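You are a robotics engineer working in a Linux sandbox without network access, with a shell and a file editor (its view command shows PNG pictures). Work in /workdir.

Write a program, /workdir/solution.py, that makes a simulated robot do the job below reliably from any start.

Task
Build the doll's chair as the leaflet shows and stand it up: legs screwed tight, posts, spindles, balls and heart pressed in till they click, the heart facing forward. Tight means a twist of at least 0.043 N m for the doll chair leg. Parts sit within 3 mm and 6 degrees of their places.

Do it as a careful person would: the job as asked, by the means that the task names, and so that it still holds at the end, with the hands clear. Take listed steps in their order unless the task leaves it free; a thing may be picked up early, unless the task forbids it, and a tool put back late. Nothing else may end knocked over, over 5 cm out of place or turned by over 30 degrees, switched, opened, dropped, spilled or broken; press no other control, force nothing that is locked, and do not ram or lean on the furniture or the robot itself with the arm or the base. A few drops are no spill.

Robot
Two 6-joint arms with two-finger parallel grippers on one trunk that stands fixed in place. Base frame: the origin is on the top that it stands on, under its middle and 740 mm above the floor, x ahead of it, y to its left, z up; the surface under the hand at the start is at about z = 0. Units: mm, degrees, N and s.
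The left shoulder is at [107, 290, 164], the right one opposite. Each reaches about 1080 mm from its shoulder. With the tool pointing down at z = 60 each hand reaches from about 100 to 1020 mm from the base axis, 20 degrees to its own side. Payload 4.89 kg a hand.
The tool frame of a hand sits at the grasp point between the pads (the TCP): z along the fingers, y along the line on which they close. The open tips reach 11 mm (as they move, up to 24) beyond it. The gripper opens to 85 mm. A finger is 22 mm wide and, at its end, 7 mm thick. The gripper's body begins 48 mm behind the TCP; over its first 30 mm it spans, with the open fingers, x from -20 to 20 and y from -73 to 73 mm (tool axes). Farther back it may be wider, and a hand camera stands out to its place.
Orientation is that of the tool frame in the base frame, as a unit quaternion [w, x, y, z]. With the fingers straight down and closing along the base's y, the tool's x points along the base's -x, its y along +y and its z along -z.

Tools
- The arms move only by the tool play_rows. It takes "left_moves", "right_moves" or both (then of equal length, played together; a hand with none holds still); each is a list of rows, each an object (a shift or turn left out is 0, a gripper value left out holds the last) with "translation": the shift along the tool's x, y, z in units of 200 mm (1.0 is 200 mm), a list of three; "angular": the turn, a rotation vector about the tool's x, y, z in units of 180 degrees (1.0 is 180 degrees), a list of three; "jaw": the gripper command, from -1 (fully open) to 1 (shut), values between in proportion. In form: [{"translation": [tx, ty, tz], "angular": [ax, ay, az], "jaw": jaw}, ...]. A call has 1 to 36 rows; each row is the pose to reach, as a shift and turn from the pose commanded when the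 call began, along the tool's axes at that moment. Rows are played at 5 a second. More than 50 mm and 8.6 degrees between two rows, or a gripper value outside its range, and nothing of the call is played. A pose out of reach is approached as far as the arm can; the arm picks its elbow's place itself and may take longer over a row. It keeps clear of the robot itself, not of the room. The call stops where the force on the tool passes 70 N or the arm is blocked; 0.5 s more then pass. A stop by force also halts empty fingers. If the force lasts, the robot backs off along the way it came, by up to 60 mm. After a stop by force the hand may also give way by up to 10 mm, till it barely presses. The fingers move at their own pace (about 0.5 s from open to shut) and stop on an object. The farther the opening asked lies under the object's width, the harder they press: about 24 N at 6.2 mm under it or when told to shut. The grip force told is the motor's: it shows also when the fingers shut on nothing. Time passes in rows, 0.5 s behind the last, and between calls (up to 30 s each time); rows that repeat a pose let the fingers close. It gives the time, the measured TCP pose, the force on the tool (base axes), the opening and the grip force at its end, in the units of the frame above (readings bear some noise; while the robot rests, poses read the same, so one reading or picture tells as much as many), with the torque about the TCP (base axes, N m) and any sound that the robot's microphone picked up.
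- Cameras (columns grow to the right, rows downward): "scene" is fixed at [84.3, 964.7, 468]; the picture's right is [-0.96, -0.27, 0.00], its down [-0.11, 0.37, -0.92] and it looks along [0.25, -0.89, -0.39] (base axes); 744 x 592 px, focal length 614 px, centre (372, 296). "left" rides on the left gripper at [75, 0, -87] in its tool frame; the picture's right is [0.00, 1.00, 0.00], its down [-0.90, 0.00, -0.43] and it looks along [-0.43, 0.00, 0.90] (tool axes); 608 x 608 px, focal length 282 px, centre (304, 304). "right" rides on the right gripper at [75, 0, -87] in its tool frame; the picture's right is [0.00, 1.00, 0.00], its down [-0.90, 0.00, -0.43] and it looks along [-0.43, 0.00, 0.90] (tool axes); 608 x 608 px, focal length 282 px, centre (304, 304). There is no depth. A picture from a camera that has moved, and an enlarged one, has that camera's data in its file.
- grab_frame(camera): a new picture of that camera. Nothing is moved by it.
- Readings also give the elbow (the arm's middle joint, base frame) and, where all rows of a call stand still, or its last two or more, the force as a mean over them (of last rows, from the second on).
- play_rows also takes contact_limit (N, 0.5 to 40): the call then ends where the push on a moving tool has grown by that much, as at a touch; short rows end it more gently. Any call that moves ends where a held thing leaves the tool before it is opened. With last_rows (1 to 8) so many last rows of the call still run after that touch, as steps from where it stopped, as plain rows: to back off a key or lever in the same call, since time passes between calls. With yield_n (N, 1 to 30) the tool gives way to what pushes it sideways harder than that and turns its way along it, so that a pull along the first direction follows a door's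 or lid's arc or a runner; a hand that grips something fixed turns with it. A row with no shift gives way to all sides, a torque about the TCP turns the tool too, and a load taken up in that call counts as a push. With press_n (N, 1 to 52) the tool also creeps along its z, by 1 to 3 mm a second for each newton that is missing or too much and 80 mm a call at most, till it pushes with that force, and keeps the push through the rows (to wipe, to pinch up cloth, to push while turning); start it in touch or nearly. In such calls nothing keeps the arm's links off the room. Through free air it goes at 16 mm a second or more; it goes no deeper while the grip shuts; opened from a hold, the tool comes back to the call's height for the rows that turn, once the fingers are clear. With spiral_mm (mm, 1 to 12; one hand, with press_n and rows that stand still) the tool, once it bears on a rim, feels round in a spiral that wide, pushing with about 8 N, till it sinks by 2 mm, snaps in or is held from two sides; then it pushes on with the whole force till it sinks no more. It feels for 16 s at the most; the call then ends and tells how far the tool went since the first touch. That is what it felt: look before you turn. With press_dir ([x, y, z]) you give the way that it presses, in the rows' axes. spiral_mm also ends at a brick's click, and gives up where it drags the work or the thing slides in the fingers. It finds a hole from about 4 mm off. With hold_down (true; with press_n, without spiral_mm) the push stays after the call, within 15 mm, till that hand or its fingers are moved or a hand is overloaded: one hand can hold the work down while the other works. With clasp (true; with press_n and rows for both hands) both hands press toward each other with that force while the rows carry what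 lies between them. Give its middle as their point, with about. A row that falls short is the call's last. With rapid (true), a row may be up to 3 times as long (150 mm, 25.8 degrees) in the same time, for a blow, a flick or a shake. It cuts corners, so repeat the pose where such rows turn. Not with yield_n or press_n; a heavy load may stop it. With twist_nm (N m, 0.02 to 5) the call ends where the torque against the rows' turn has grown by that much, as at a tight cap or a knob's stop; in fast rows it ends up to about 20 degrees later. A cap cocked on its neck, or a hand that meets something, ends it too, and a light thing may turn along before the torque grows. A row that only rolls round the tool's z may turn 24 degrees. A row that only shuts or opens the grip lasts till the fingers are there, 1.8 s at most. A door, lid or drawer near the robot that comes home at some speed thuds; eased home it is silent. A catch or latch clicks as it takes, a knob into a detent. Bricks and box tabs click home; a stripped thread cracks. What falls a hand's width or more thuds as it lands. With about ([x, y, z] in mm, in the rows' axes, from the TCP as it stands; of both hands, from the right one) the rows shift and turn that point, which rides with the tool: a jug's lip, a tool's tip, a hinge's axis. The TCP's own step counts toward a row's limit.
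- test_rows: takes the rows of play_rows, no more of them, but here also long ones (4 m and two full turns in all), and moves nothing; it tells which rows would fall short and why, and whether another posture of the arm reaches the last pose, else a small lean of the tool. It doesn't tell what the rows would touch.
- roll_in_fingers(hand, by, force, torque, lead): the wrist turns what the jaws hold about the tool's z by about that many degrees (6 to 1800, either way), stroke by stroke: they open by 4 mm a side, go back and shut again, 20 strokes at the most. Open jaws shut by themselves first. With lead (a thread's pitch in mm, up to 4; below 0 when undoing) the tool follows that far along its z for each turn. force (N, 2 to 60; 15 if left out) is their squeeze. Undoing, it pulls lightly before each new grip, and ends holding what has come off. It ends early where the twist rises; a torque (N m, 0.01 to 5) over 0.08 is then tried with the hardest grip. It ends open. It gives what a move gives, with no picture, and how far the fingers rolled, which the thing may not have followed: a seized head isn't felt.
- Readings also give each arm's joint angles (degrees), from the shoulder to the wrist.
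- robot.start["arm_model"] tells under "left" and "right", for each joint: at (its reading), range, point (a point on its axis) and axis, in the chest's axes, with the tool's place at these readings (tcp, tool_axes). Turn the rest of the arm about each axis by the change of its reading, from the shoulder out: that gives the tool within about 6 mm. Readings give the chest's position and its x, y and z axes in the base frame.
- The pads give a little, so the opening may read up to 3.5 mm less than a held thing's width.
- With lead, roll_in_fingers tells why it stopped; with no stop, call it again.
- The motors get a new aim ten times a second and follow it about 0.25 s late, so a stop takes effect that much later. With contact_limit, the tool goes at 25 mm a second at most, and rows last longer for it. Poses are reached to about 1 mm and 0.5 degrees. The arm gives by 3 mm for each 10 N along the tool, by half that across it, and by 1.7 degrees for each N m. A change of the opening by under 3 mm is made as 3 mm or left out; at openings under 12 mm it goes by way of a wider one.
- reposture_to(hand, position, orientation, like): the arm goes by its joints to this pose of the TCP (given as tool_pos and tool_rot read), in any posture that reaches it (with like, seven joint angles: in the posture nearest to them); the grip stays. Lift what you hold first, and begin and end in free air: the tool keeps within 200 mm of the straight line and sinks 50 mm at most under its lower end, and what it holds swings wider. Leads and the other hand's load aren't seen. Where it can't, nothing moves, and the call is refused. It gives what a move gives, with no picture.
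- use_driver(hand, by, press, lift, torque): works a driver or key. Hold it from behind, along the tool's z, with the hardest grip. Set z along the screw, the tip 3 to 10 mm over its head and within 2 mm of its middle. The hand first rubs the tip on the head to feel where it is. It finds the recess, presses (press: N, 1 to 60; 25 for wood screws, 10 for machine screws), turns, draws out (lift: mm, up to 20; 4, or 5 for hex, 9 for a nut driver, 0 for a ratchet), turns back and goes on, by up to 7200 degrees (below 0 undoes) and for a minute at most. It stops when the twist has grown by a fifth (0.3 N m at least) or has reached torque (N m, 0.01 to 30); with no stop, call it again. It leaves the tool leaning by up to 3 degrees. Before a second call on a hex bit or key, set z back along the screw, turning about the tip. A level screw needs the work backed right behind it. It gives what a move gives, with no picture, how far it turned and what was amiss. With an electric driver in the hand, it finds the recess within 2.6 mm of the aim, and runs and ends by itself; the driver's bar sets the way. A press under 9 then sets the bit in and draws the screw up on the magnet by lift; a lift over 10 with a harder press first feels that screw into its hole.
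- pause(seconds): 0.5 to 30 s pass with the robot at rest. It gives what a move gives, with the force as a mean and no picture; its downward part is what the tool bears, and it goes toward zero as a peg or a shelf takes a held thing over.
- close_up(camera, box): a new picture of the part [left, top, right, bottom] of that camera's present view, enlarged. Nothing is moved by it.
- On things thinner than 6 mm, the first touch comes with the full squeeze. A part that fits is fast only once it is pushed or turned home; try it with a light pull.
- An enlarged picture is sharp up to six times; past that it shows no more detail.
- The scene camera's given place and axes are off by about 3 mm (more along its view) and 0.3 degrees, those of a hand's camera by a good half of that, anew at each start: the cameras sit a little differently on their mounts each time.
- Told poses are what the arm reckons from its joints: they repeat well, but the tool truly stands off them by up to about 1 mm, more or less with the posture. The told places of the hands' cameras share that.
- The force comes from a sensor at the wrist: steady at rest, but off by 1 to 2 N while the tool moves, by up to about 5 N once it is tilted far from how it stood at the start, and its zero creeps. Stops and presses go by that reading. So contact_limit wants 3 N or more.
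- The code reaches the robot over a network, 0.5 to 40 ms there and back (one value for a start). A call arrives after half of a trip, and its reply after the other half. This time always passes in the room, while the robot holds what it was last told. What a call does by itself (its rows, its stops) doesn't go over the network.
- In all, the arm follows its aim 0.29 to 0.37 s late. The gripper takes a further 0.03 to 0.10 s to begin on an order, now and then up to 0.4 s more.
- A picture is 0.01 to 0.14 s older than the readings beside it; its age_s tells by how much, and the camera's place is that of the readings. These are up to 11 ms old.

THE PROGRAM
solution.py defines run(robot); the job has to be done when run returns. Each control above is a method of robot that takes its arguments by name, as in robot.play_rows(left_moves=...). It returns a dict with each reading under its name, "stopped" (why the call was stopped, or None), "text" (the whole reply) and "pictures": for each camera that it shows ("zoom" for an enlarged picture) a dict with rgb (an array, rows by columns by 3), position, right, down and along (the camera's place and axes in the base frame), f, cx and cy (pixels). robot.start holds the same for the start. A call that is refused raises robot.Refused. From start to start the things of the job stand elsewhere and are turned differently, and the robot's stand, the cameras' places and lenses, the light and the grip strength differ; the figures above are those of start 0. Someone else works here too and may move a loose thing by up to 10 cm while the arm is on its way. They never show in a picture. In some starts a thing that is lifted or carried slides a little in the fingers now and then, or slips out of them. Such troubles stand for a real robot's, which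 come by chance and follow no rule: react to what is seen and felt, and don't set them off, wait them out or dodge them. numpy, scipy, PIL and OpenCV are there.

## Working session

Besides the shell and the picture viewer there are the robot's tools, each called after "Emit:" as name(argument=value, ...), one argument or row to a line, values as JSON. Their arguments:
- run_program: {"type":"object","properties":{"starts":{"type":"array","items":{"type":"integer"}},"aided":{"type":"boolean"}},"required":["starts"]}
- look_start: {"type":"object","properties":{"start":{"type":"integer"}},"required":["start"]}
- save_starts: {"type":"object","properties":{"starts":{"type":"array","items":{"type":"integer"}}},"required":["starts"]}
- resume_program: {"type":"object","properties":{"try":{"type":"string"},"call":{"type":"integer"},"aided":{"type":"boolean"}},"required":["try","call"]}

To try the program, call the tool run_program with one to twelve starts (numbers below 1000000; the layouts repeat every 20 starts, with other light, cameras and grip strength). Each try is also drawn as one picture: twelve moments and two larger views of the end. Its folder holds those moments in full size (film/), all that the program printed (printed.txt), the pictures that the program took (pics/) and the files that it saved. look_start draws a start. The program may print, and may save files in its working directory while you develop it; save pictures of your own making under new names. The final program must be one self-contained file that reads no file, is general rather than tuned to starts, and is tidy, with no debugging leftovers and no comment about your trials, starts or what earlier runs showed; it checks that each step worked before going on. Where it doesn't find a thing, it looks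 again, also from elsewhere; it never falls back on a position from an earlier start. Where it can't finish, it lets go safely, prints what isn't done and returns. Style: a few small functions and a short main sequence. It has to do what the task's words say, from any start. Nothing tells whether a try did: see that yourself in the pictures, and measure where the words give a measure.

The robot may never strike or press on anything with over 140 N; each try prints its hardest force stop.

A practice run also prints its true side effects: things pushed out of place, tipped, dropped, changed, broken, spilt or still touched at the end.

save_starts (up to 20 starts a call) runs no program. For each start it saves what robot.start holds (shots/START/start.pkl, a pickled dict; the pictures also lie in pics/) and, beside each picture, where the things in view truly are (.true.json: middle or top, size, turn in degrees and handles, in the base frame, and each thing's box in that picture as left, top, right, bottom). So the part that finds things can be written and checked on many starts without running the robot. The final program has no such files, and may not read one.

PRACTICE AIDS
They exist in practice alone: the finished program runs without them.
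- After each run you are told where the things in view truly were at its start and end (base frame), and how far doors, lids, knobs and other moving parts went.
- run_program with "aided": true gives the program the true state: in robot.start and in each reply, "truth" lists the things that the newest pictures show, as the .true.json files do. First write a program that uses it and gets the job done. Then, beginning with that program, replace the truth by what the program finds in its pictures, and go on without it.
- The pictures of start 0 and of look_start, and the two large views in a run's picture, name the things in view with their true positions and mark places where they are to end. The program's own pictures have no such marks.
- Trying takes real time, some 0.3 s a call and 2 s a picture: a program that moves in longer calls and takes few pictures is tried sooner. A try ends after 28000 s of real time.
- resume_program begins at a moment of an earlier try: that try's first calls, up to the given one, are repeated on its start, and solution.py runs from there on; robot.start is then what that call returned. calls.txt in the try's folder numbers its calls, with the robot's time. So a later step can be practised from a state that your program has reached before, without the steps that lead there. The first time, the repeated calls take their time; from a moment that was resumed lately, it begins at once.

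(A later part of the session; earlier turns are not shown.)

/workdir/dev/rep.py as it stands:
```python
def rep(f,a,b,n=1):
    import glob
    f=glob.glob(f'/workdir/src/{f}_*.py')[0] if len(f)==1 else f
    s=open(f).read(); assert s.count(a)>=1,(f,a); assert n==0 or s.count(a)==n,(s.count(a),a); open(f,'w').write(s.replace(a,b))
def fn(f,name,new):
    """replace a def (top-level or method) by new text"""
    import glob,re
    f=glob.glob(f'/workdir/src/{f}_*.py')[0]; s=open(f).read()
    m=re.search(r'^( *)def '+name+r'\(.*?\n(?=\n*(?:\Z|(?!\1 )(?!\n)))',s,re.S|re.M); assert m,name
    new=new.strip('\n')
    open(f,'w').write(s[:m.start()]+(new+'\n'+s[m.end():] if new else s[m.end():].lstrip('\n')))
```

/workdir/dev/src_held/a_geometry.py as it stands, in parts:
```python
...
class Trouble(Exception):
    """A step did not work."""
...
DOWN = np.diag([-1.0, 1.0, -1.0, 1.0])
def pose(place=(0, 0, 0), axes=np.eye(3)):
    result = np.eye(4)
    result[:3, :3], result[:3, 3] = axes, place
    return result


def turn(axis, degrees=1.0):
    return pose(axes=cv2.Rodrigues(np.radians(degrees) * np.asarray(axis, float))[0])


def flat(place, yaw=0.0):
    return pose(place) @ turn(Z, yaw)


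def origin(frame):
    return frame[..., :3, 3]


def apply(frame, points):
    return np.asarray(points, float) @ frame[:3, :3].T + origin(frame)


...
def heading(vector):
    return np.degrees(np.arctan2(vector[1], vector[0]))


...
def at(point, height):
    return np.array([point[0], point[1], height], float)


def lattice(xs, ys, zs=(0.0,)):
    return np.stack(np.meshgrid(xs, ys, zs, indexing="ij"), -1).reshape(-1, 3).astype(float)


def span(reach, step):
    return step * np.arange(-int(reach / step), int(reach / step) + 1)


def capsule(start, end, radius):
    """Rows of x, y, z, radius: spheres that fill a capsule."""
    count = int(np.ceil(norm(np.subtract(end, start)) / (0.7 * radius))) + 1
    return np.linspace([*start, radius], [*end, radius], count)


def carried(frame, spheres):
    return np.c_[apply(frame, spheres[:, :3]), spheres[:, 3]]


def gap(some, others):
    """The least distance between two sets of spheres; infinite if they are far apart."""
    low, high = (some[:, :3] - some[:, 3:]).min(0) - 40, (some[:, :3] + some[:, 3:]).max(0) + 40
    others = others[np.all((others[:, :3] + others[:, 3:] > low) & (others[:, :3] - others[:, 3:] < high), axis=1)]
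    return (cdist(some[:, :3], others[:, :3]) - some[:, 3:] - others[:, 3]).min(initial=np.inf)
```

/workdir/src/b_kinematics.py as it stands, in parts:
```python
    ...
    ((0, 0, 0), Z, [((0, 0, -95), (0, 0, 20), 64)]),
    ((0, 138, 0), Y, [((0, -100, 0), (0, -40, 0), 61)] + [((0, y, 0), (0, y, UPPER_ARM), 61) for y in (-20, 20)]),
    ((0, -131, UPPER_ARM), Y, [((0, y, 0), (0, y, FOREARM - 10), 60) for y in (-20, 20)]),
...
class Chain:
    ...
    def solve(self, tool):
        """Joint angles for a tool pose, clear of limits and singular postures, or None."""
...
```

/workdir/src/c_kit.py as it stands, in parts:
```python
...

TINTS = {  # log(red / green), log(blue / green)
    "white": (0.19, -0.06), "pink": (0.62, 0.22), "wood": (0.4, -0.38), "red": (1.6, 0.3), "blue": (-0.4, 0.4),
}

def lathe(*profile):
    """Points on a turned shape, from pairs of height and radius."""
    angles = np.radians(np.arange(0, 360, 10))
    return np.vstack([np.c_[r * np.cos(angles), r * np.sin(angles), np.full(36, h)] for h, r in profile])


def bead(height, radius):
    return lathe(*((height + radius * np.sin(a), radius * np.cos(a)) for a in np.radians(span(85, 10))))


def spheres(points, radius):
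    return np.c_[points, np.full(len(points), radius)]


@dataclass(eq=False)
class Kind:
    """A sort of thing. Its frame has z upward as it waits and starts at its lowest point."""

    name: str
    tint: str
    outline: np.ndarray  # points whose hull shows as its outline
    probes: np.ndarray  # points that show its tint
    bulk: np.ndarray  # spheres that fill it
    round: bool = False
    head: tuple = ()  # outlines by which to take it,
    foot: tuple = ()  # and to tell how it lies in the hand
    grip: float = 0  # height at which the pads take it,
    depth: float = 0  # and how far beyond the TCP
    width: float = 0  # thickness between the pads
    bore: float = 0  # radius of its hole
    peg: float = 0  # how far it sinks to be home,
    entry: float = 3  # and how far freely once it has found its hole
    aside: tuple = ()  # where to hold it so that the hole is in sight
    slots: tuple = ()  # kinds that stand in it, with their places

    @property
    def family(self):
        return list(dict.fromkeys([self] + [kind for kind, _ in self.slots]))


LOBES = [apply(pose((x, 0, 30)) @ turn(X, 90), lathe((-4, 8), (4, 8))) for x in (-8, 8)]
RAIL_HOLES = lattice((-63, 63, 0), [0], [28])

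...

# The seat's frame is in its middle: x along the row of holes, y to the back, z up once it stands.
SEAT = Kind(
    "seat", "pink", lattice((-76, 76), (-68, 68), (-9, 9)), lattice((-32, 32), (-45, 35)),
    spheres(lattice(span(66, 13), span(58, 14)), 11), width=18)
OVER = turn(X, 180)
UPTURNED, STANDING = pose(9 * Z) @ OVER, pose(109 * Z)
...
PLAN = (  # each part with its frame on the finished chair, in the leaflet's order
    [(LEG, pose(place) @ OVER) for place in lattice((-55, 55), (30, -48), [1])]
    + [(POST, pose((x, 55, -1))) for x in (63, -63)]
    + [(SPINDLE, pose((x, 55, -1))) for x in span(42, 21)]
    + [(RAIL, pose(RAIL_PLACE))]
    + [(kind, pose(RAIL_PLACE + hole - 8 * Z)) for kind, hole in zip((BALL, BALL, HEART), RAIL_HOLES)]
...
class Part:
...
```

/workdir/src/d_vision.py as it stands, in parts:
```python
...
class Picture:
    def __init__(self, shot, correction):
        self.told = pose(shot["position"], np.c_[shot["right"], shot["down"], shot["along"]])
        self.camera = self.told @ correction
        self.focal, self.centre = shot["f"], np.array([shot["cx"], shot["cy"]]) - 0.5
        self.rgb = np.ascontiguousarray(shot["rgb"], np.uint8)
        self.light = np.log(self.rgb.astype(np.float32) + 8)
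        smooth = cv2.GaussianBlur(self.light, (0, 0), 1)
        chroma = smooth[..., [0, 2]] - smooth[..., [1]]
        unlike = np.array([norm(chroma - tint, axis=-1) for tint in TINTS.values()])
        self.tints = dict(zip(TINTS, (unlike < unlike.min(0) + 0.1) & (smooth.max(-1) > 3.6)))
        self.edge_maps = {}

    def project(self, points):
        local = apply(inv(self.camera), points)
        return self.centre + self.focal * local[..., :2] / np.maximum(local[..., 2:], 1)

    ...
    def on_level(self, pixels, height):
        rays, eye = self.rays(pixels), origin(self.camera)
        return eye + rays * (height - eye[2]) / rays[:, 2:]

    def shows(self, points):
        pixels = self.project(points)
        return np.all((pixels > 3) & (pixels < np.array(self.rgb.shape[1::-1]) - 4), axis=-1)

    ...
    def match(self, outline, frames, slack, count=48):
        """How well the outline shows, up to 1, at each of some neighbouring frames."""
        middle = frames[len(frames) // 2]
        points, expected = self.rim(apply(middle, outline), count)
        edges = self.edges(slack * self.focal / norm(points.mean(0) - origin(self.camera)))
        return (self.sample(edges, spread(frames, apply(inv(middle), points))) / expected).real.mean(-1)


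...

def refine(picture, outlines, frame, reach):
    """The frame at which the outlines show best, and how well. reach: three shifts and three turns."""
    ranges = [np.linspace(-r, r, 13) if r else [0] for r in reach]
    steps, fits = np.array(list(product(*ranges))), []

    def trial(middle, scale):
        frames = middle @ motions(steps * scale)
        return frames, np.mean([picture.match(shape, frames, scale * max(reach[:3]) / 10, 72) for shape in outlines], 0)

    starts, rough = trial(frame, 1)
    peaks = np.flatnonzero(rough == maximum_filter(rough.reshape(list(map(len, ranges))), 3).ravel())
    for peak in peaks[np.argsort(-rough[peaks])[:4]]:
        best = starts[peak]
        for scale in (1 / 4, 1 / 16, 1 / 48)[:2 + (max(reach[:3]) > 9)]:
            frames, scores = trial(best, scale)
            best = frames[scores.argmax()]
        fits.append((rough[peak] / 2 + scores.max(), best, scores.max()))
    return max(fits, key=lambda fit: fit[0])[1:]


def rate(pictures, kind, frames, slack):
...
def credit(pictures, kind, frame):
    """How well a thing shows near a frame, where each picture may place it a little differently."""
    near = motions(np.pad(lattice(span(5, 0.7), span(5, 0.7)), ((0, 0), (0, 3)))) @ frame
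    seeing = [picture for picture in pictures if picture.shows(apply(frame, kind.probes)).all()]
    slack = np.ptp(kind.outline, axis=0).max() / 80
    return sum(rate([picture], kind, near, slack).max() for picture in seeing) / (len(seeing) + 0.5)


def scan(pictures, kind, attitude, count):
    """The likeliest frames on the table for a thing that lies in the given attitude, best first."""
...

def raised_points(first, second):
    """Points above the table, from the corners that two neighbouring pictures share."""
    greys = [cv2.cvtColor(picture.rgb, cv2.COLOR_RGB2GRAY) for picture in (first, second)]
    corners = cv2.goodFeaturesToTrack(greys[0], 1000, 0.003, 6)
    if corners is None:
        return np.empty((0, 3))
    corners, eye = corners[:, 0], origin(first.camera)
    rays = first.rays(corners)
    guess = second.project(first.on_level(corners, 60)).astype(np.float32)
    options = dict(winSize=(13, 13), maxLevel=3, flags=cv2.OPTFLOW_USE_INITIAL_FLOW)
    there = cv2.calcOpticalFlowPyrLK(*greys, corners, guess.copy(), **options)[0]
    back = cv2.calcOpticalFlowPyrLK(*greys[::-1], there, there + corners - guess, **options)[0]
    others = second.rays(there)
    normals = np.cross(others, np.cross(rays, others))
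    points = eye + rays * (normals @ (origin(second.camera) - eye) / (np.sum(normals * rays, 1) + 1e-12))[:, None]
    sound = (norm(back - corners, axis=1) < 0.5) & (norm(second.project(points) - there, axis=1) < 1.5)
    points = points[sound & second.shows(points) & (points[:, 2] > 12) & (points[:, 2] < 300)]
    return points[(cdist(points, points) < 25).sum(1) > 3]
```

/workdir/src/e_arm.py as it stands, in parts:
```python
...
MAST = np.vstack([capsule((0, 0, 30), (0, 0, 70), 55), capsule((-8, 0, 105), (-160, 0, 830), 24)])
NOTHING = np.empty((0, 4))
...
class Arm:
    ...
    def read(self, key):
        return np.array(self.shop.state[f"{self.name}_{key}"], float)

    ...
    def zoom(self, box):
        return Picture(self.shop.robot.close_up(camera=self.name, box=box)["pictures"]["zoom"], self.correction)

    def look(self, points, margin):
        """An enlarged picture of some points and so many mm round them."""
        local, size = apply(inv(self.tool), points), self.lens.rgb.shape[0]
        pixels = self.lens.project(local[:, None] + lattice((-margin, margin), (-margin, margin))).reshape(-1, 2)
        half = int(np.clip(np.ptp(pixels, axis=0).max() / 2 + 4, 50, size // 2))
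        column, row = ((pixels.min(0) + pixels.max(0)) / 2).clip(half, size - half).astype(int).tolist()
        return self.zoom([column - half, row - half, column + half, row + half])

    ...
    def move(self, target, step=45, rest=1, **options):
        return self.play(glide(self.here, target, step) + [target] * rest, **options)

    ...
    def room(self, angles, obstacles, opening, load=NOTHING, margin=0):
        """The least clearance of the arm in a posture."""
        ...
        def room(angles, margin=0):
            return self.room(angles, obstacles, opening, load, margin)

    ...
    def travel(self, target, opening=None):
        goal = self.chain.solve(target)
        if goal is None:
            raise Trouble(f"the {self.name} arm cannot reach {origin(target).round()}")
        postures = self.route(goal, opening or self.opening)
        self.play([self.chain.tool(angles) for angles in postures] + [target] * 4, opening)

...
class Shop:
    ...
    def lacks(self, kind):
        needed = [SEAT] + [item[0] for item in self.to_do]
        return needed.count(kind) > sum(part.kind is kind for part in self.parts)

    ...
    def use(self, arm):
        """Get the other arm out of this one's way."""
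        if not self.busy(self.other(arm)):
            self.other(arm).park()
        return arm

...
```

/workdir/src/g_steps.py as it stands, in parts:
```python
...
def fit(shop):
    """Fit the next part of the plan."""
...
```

```bash
cd /workdir/dev; rm -rf src_026; cp -r ../src src_026; python3 - <<'E'
from rep import *
import re
# ---- shape
rep('b','[((0, -100, 0), (0, -40, 0), 61)]','[((0, -80, 0), (0, 5, 0), 84)]')
# ---- kit
s=open('../src/c_kit.py').read()
s=s.replace('''TINTS = {  # log(red / green), log(blue / green)
    "white": (0.19, -0.06), "pink": (0.62, 0.22), "wood": (0.4, -0.38), "red": (1.6, 0.3), "blue": (-0.4, 0.4),
}''','''TINTS = {  # log(red / green), log(blue / green), and by how much another tint may be nearer
    "white": (0.19, -0.06, 0.2), "pink": (0.62, 0.22, 0.1), "wood": (0.4, -0.38, 0.1),
    "red": (1.6, 0.3, 0.1), "blue": (-0.4, 0.4, 0.1),
}''')
a=s.index('@dataclass(eq=False)\nclass Kind'); b=s.index("# The seat's frame is")
s=s[:a]+'''def toppled(height, tilt):
    return pose(height * Z) @ turn(X, tilt)


@dataclass(eq=False)
class Kind:
    """A sort of thing. Its frame has z upward as it stands, and starts at its lowest point."""

    name: str
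    tint: str
    outline: np.ndarray  # points whose hull shows as its outline
    probes: np.ndarray  # points that show its tint
    bulk: np.ndarray  # spheres that fill it
    slots: tuple = ()  # kinds that stand in it, with their places
    round: bool = False
    fallen: np.ndarray = None  # how it lies once it has fallen over
    head: tuple = ()  # outlines by which to take it,
    foot: tuple = ()  # and to tell how it lies in the hand
    grip: float = 0  # height at which the pads take it,
    depth: float = 0  # and how far beyond the TCP
    girth: tuple = (0, 0)  # its size there, along x and y
    bore: float = 0  # radius of its hole
    peg: float = 0  # how far it sinks to be home,
    entry: float = 3  # and how far freely once it has found its hole
    aside: tuple = ()  # how far beside its hole to hold it so that the hole is in sight,
    spot: tuple = ()  # and to set it on firm ground

    @property
    def long(self):
        return self.grip > 50

    @property
    def stud(self):
        return lathe((0, self.bore - 0.4), (self.peg - 1, self.bore - 0.4))


def rod(name, tint, radius, length, aside):
    collar = lathe((10, radius + 1.5), (14, radius + 1.5))
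    tip = lathe((130, 0.59 * radius), (length - 4, 0.59 * radius), (length, 0.59 * radius - 1.5))
    return Kind(
        name, tint, lathe((12, radius), (130, radius - 0.2)), lattice([0], [0], (50, 90, 125)),
        capsule(radius * Z, (length - radius) * Z, radius), round=True, fallen=toppled(radius + 1.5, 90.7),
        head=(collar, lathe((130, radius - 0.3)), tip), foot=(collar,), grip=118, girth=(2 * radius,) * 2,
        bore=radius / 2 + 1.4, peg=10, aside=(0, aside), spot=(0, 14))


def holder(name, length, width, slots=()):
    x, y = length / 2, width / 2
    return Kind(
        name, "wood", lattice((-x, x), (-y, y), (0, 20)), lattice((9 - x, 9, x - 9), (8 - y, y - 8), [20]),
        spheres(lattice(np.linspace(8 - x, x - 8, 12), np.linspace(8 - y, y - 8, 7), [11]), 10), slots)


LOBES = [apply(pose((x, 0, 30)) @ turn(X, 90), lathe((-4, 8), (4, 8))) for x in (-8, 8)]
RAIL_HOLES = lattice((-63, 63, 0), [0], [28])

LEG = Kind(
    "leg", "wood", lathe((10, 9), (25, 9.5), (48, 9.5), (110, 7)), lattice([0], [0], (50, 80, 105)),
    capsule(9 * Z, 103 * Z, 9), round=True, fallen=toppled(10.5, 91.8),
    head=(lathe((110, 7)), lathe((75, 8.4), (110, 7))), foot=(lathe((10, 9.5), (25, 9.5)),),
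    grip=94, girth=(16.5, 16.5), bore=5.5, peg=10, aside=(14, 0), spot=(14, 0))
POST = rod("post", "pink", 6, 142, aside=18)
SPINDLE = rod("spindle", "white", 4, 138, aside=37)
RAIL = Kind(
    "top rail", "pink", lattice((-76, 76), (-8, 8), (0, 28)), lattice((-48, -20, 20, 48), [0], [20]),
    spheres(lattice(span(68, 8.5), [0], (9, 20)), 9),
    head=(lattice((-76, 76), (-8, 8), [28]), lathe((28, 4.1)) - 63 * X), foot=(lathe((28, 4.1)) - 63 * X,),
    grip=14, depth=13, girth=(152, 16), peg=12, entry=8, aside=(58, 32), spot=(10, 0))
BALL = Kind(
    "ball", "white", bead(17, 9), lattice((-9, 0, 9), (-9, 0, 9), [17]), spheres([17 * Z], 9), round=True,
    fallen=toppled(3.8, 72), head=(bead(17, 9),), foot=(bead(17, 9),),
    grip=17, depth=17, girth=(18, 18), bore=4.1, peg=8, aside=(12, 0), spot=(12, 0))
HEART = Kind(
    "heart", "red", np.vstack(LOBES + [lathe((8, 6))]), lattice((-8, 0, 8), [0], [26]),
    spheres(lattice(span(12, 6), [0], (24, 33)), 5), fallen=toppled(6, 93), head=(np.vstack(LOBES),), foot=LOBES[:1],
    grip=28, depth=12, girth=(32, 8), bore=3.1, peg=8, aside=(14, 0), spot=(14, 0))
HOLDERS = [
    holder("leg holder", 110, 110, [(LEG, place) for place in lattice((-30, 30), (-30, 30), [10])]),
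    holder("spindle holder", 170, 90, [(POST, (-45, 25, 10)), (POST, (45, 25, 10)), (SPINDLE, (0, 25, 10))]
           + [(SPINDLE, (x, -25, 10)) for x in (-67.5, -22.5, 22.5, 67.5)]),
    holder("knob holder", 140, 44),
]

'''+s[b:]
s=s.replace('11), width=18)','11), girth=(18, 18))')
s=s.replace('''    @property
    def bulk(self):
        return np.vstack([self.kind.bulk]''','''    @property
    def upright(self):
        return self.frame[2, 2] > 0.7

    @property
    def bulk(self):
        return np.vstack([self.kind.bulk]''')
open('../src/c_kit.py','w').write(s)
# ---- vision
rep('d','''        unlike = np.array([norm(chroma - tint, axis=-1) for tint in TINTS.values()])
        self.tints = dict(zip(TINTS, (unlike < unlike.min(0) + 0.1) & (smooth.max(-1) > 3.6)))
''','''        unlike = {name: norm(chroma - tint[:2], axis=-1) for name, tint in TINTS.items()}
        nearest, lit = np.min(list(unlike.values()), 0), smooth.max(-1) > 3.6
        self.tints = {name: lit & (unlike[name] < nearest + tint[2]) for name, tint in TINTS.items()}
''')
fn('d','motions','''
def slides(frame, steps, pivot):
    """A frame slid over the table, by rows of two shifts and a turn about one of its points."""
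    level = flat(apply(frame, pivot), heading(frame[:, 0]))
    motions = np.tile(np.eye(4), (len(steps), 1, 1))
    motions[:, :2, 3] = steps[:, :2]
    motions[:, :3, :3] = Rotation.from_rotvec(steps * Z, degrees=True).as_matrix()
    return level @ motions @ inv(level) @ frame
''')
fn('d','refine','''
def refine(picture, outlines, frame, reach):
    """The frame at which the outlines show best, and how well. reach: two shifts and a turn."""
    ranges = [np.linspace(-r, r, 13) if r else [0] for r in reach]
    pivot, fits = np.mean([shape.mean(0) for shape in outlines], 0), []

    def trial(middle, scale):
        frames, slack = slides(middle, scale * lattice(*ranges), pivot), scale * max(reach[:2]) / 10
        return frames, np.mean([picture.match(shape, frames, slack, 72) for shape in outlines], 0)

    starts, rough = trial(frame, 1)
    peaks = np.flatnonzero(rough == maximum_filter(rough.reshape(list(map(len, ranges))), 3).ravel())
    for peak in peaks[np.argsort(-rough[peaks])[:4]]:
        best = starts[peak]
        for scale in (1 / 4, 1 / 16, 1 / 48)[:2 + (max(reach[:2]) > 9)]:
            frames, scores = trial(best, scale)
            best = frames[scores.argmax()]
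        fits.append((rough[peak] / 2 + scores.max(), best, scores.max()))
    return max(fits, key=lambda fit: fit[0])[1:]
''')
rep('d','''    near = motions(np.pad(lattice(span(5, 0.7), span(5, 0.7)), ((0, 0), (0, 3)))) @ frame
''','''    near = slides(frame, lattice(span(5, 0.7), span(5, 0.7)), 0 * Z)
''')
fn('d','raised_points','''
def triangulate(first, second, corners):
    """Where some corners of a picture are in space, by a neighbouring picture; NaN where that is unsure."""
    greys = [cv2.cvtColor(picture.rgb, cv2.COLOR_RGB2GRAY) for picture in (first, second)]
    guess = second.project(first.on_level(corners, 60)).astype(np.float32)
    options = dict(winSize=(13, 13), maxLevel=3, flags=cv2.OPTFLOW_USE_INITIAL_FLOW)
    there = cv2.calcOpticalFlowPyrLK(*greys, corners, guess, **options)[0]
    eye, rays, others = origin(first.camera), first.rays(corners), second.rays(there)
    normals = np.cross(others, np.cross(rays, others))
    points = eye + rays * (normals @ (origin(second.camera) - eye) / (np.sum(normals * rays, 1) + 1e-12))[:, None]
    sound = second.shows(points) & (norm(second.project(points) - there, axis=1) < 2)
    return np.where(sound[:, None], points, np.nan)


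def raised_points(first, second, third):
    """Points above the table on which three neighbouring pictures agree."""
    corners = cv2.goodFeaturesToTrack(cv2.cvtColor(first.rgb, cv2.COLOR_RGB2GRAY), 1000, 0.003, 6)[:, 0]
    points, again = triangulate(first, second, corners), triangulate(first, third, corners)
    points = points[(norm(points - again, axis=1) < 8) & (points[:, 2] > 12) & (points[:, 2] < 300)]
    return points[(cdist(points, points) < 30).sum(1) > 1]
''')
E
cat > ../src/f_find.py <<'E'
# ---------------------------------------------------------------- finding the parts

LOOKOUTS = (  # rounds of places for the hands to look from
    {"right": [(280, -160), (430, -40)], "left": [(280, 190), (440, 205)]},
    {"right": [(240, -210), (330, 160)], "left": [(240, 220), (340, -100)]},
    {"right": [(400, -330), (560, -200)], "left": [(300, 620), (520, 450)]},
)
HALVES = ([0, 0, 338, 338], [270, 0, 608, 338])  # the parts of a hand's picture that the fingers leave free
TILTS = np.array([pose()] + [turn(apply(turn(Z, way), X), tilt) for way in range(0, 360, 15) for tilt in (9, 15)])


def view_from_above(shop, point, distance):
    """Bring a hand's camera over a point, with the least turning."""
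    views = []
    for arm in shop.arms:
        obstacles = shop.obstacles(arm, planned=True)
        for offset, yaw in product((50, 75 + distance / 3), range(0, 360, 30)):
            tool = flat(point, yaw) @ DOWN @ pose((-offset, 0, -distance))
            angles = arm.chain.solve(tool)
            if arm.room(angles, obstacles, arm.opening, arm.burden, margin=20) > 0:
                views.append((offset + np.abs(angles - arm.angles).sum() + 500 * bool(arm.load), arm, tool))
    if not views:
        raise Trouble(f"no hand can look at {point.round()}")
    _, arm, tool = min(views, key=lambda view: view[0])
    shop.use(arm).travel(tool)
    return arm


def sight(arm, part, outlines, reach, least=0.18):
    """Set a part's exact frame, from an enlarged picture in which it shows at least so well."""
    picture = arm.look(apply(part.frame, np.vstack(outlines)), max(reach[:2]))
    frame, score = refine(picture, outlines, part.frame, reach)
    probes = apply(frame, part.kind.probes)
    tinted = picture.tinted(part.kind.tint, probes[picture.shows(probes)])
    if score < least * (1 if tinted.sum() >= len(tinted) / 2 else 2):
        raise Trouble(f"the {part.kind.name} is not where it was")
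    part.frame = frame
    return picture


def sight_waiting(arm, part, least=0.18):
    kind = part.kind
    if part.upright or not kind.long:
        return sight(arm, part, kind.head, (10, 10, 0 if kind.round else 10), least)
    return sight(arm, part, (kind.outline, kind.outline, kind.stud), (14, 14, 6), least)


def tell_ends(picture, part):
    """Tell which way a part's stud points; a ball that shows none stands on it."""
    kind, middle = part.kind, part.kind.outline.min(0) / 2 + part.kind.outline.max(0) / 2
    fallen = pose(origin(part.frame) - at(apply(kind.fallen, middle), 0)) @ kind.fallen if part.upright else part.frame
    frames = slides(fallen, lattice([0], [0], range(0, 360, 4 if kind is BALL else 180)), middle)
    reach = (0, 0, 4) if kind is BALL else (5, 5, 0)
    frame, score = max((refine(picture, [kind.stud], frame, reach) for frame in frames), key=lambda fit: fit[1])
    if score > 0.3 or not part.upright:
        part.frame = frame


def find_holder(shop, pictures, kind):
    """A holder and the parts that stand or lean in it."""
    def merit(frame):
        parts = sum(credit(pictures, inside, frame @ pose(place)) for inside, place in kind.slots)
        return (parts + 0.3) * credit(pictures, kind, frame)

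    frames = [frame @ turn(Z, yaw) for frame, yaw in product(scan(pictures, kind, pose(), 3), (0, 180))]
    for frame in sorted(frames, key=merit)[-1:]:
        shop.parts.append(Part(kind, frame))
        found = []
        for inside, place in kind.slots:
            stances = frame @ pose(place + inside.peg * Z) @ TILTS @ pose(-inside.peg * Z)
            credits = [credit(pictures, inside, stance) - 0.1 * (stance[2, 2] < 0.999) for stance in stances]
            found.append((max(credits), Part(inside, stances[np.argmax(credits)])))
        for earned, part in sorted(found, key=lambda item: -item[0]):
            if earned > 0.14 and shop.lacks(part.kind):
                shop.parts.append(part)


def find_seat(shop, pictures):
    """The seat; its outline is much the same every way round, its holes and parts are not."""
    fitted, fits = len(shop.seat.fitted), []
    for attitude in [UPTURNED] * (fitted <= 4) + [STANDING] * (fitted >= 4):
        for frame, yaw in product(scan(pictures, SEAT, attitude, 1), (0, 90, 180, 270)):
            picture = min(pictures, key=lambda p: norm(p.project(origin(frame)) - p.rgb.shape[0] / 2))
            fits.append(refine(picture, landmarks(shop, attitude is STANDING), frame @ turn(Z, yaw), (15, 15, 6)))
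    frame, score = max(fits, key=lambda fit: fit[1], default=(None, 0))
    if score > 0.18:
        shop.seat.frame = frame
        shop.parts.append(shop.seat)


def find_loose(shop, pictures, kind, attitude):
    """The parts of a kind that stand or lie about in some attitude, each confirmed by a closer look."""
    for frame in scan(pictures, kind, attitude, 5) if shop.lacks(kind) else []:
        part, middle = Part(kind, frame), apply(frame, kind.probes.mean(0))
        known = [carried(p.frame, p.bulk) for p in shop.parts if p.kind.grip] + [MAST]
        with suppress(Trouble):
            if shop.lacks(kind) and gap(spheres([middle], 1), np.vstack(known)) > 0:
                picture = sight_waiting(view_from_above(shop, at(middle, 0), 330), part, 0.42 if kind is BALL else 0.33)
                if kind is BALL or not part.upright:
                    tell_ends(picture, part)
                shop.parts.append(part)


def apart(some, others):
    """Those spheres that are well away from the others."""
    return some[(cdist(some[:, :3], others[:, :3]) - others[:, 3]).min(1) > 25]


def sound_out(shop, arm, pictures):
    """Spheres on whatever stands up from the table in a hand's latest pictures, by two more from close by."""
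    start = arm.here
    for x in (-28, 28):
        arm.move(pose((x, -np.sign(origin(arm.chain.base)[1]) * 35, 0)) @ start, rest=2)
        pictures = pictures + [arm.zoom(box) for box in HALVES]
    robot = [np.vstack([each.bulk(each.angles), [*origin(each.chain.base), 220]]) for each in shop.arms]
    return apart(spheres(np.vstack([raised_points(*pictures[half::2]) for half in (0, 1)]), 5), np.vstack(robot))


def look_round(shop, lookouts, pictures, clutter):
    """Add to the pictures of the table and to the clutter seen on it."""
    for arm in (shop.right, shop.left):
        for place in lookouts[arm.name]:
            with suppress(Trouble):
                shop.use(arm).travel(pose(at(place, 430)) @ DOWN)
                pictures += [arm.zoom(box) for box in HALVES]
                if place == lookouts[arm.name][-1]:
                    clutter.append(sound_out(shop, arm, pictures[-2:]))
    if not pictures:
        raise Trouble("no hand can look at the table")


def take_stock(shop, pictures, kinds):
    """Find the seat, the holders and the parts of some kinds in the pictures."""
    shop.parts = [part for part in (shop.left.load, shop.right.load, shop.begun) if part]
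    find_seat(shop, pictures)
    for kind in HOLDERS:
        find_holder(shop, pictures, kind)
    for level, kind in product((0, origin(shop.seat.frame)[2] + 9), kinds):
        for attitude in [pose()] * (not kind.long) + [kind.fallen] * (kind is not RAIL):
            find_loose(shop, pictures, kind, pose(level * Z) @ attitude)


def survey(shop):
    """Find afresh what is needed for the legs, or else for the back, looking from more and more places."""
    kinds = [LEG] if shop.next is LEG else list(dict.fromkeys(kind for kind, _ in shop.to_do))
    pictures, clutter = [], [NOTHING]
    for lookouts in LOOKOUTS:
        look_round(shop, lookouts, pictures, clutter)
        shop.clutter = np.vstack(clutter)
        take_stock(shop, pictures, kinds)
        shop.clutter = apart(shop.clutter, np.vstack([MAST] + [carried(p.frame, p.bulk) for p in shop.parts]))
        if not any(map(shop.lacks, [SEAT, *kinds])):
            return
    for kind in (SEAT, *kinds[:1]):
        if all(part.kind is not kind for part in shop.parts):
            raise Trouble(f"no {kind.name} is to be seen")


def hole(kind, socket):
    return apply(socket, lathe((kind.peg, kind.bore)))


def landmarks(shop, standing):
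    """Outlines that show from above on the chair as far as it is built, in the seat's frame."""
    kinds = (LEG,) if not standing else (RAIL, BALL, HEART) if len(shop.to_do) < 4 else (POST, SPINDLE)
    return ([SEAT.outline] * 2 + [hole(kind, socket) for kind, socket in shop.to_do if kind in kinds]
            + [apply(socket, shape) for kind, socket in shop.seat.fitted if kind in kinds for shape in kind.head[-2:]])


def sight_chair(shop, arm):
    return sight(arm, shop.seat, landmarks(shop, shop.seat.upright), (15, 15, 8))


def view_sockets(shop, arm, roll, height):
    """A picture of the upturned seat, and the pixels of its four sockets in it."""
    angles = arm.chain.solve(pose(origin(shop.seat.frame) + height * Z) @ DOWN)
    if angles is None:
        raise Trouble(f"the {arm.name} hand does not reach the seat")
    shop.use(arm).travel(arm.chain.tool(np.r_[angles[:5], roll]) @ pose(-50 * X), opening=30)
    picture = sight_chair(shop, arm)
    rings = [hole(*item) for item in PLAN[:4]]
    fits = [refine(picture, [ring], shop.seat.frame, (4, 4, 0)) for ring in rings]
    if min(score for _, score in fits) < 0.4:
        raise Trouble("the seat is not where it was")
    return picture, picture.project([apply(fit[0], ring.mean(0)) for fit, ring in zip(fits, rings)])


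def calibrate(shop, arm):
    """Find how a hand's camera sits on its mount: the sockets must come out at the same places from all sides."""
    stations = sorted(zip((-135, -45, 45, 135), (260, 130, 260, 130)), reverse=bool(arm.angles[5] > 0))
    views = [view_sockets(shop, arm, *station) for station in stations]

    def misfit(step):
        for picture, _ in views:
            picture.camera = picture.told @ pose(step[:3]) @ turn(step[3:])
        places = np.array([picture.on_level(pixels, SEAT.girth[0]) for picture, pixels in views])
        return np.r_[(places - places.mean(0)).ravel(), 0.15 * step / (2, 2, 4, 0.2, 0.2, 0.2)]

    best = least_squares(misfit, np.zeros(6))
    if np.abs(best.fun).max() > 1:
        raise Trouble("the seat moved while it was looked at")
    arm.correction = pose(best.x[:3]) @ turn(best.x[3:])


E
```

```text
(no output)
```

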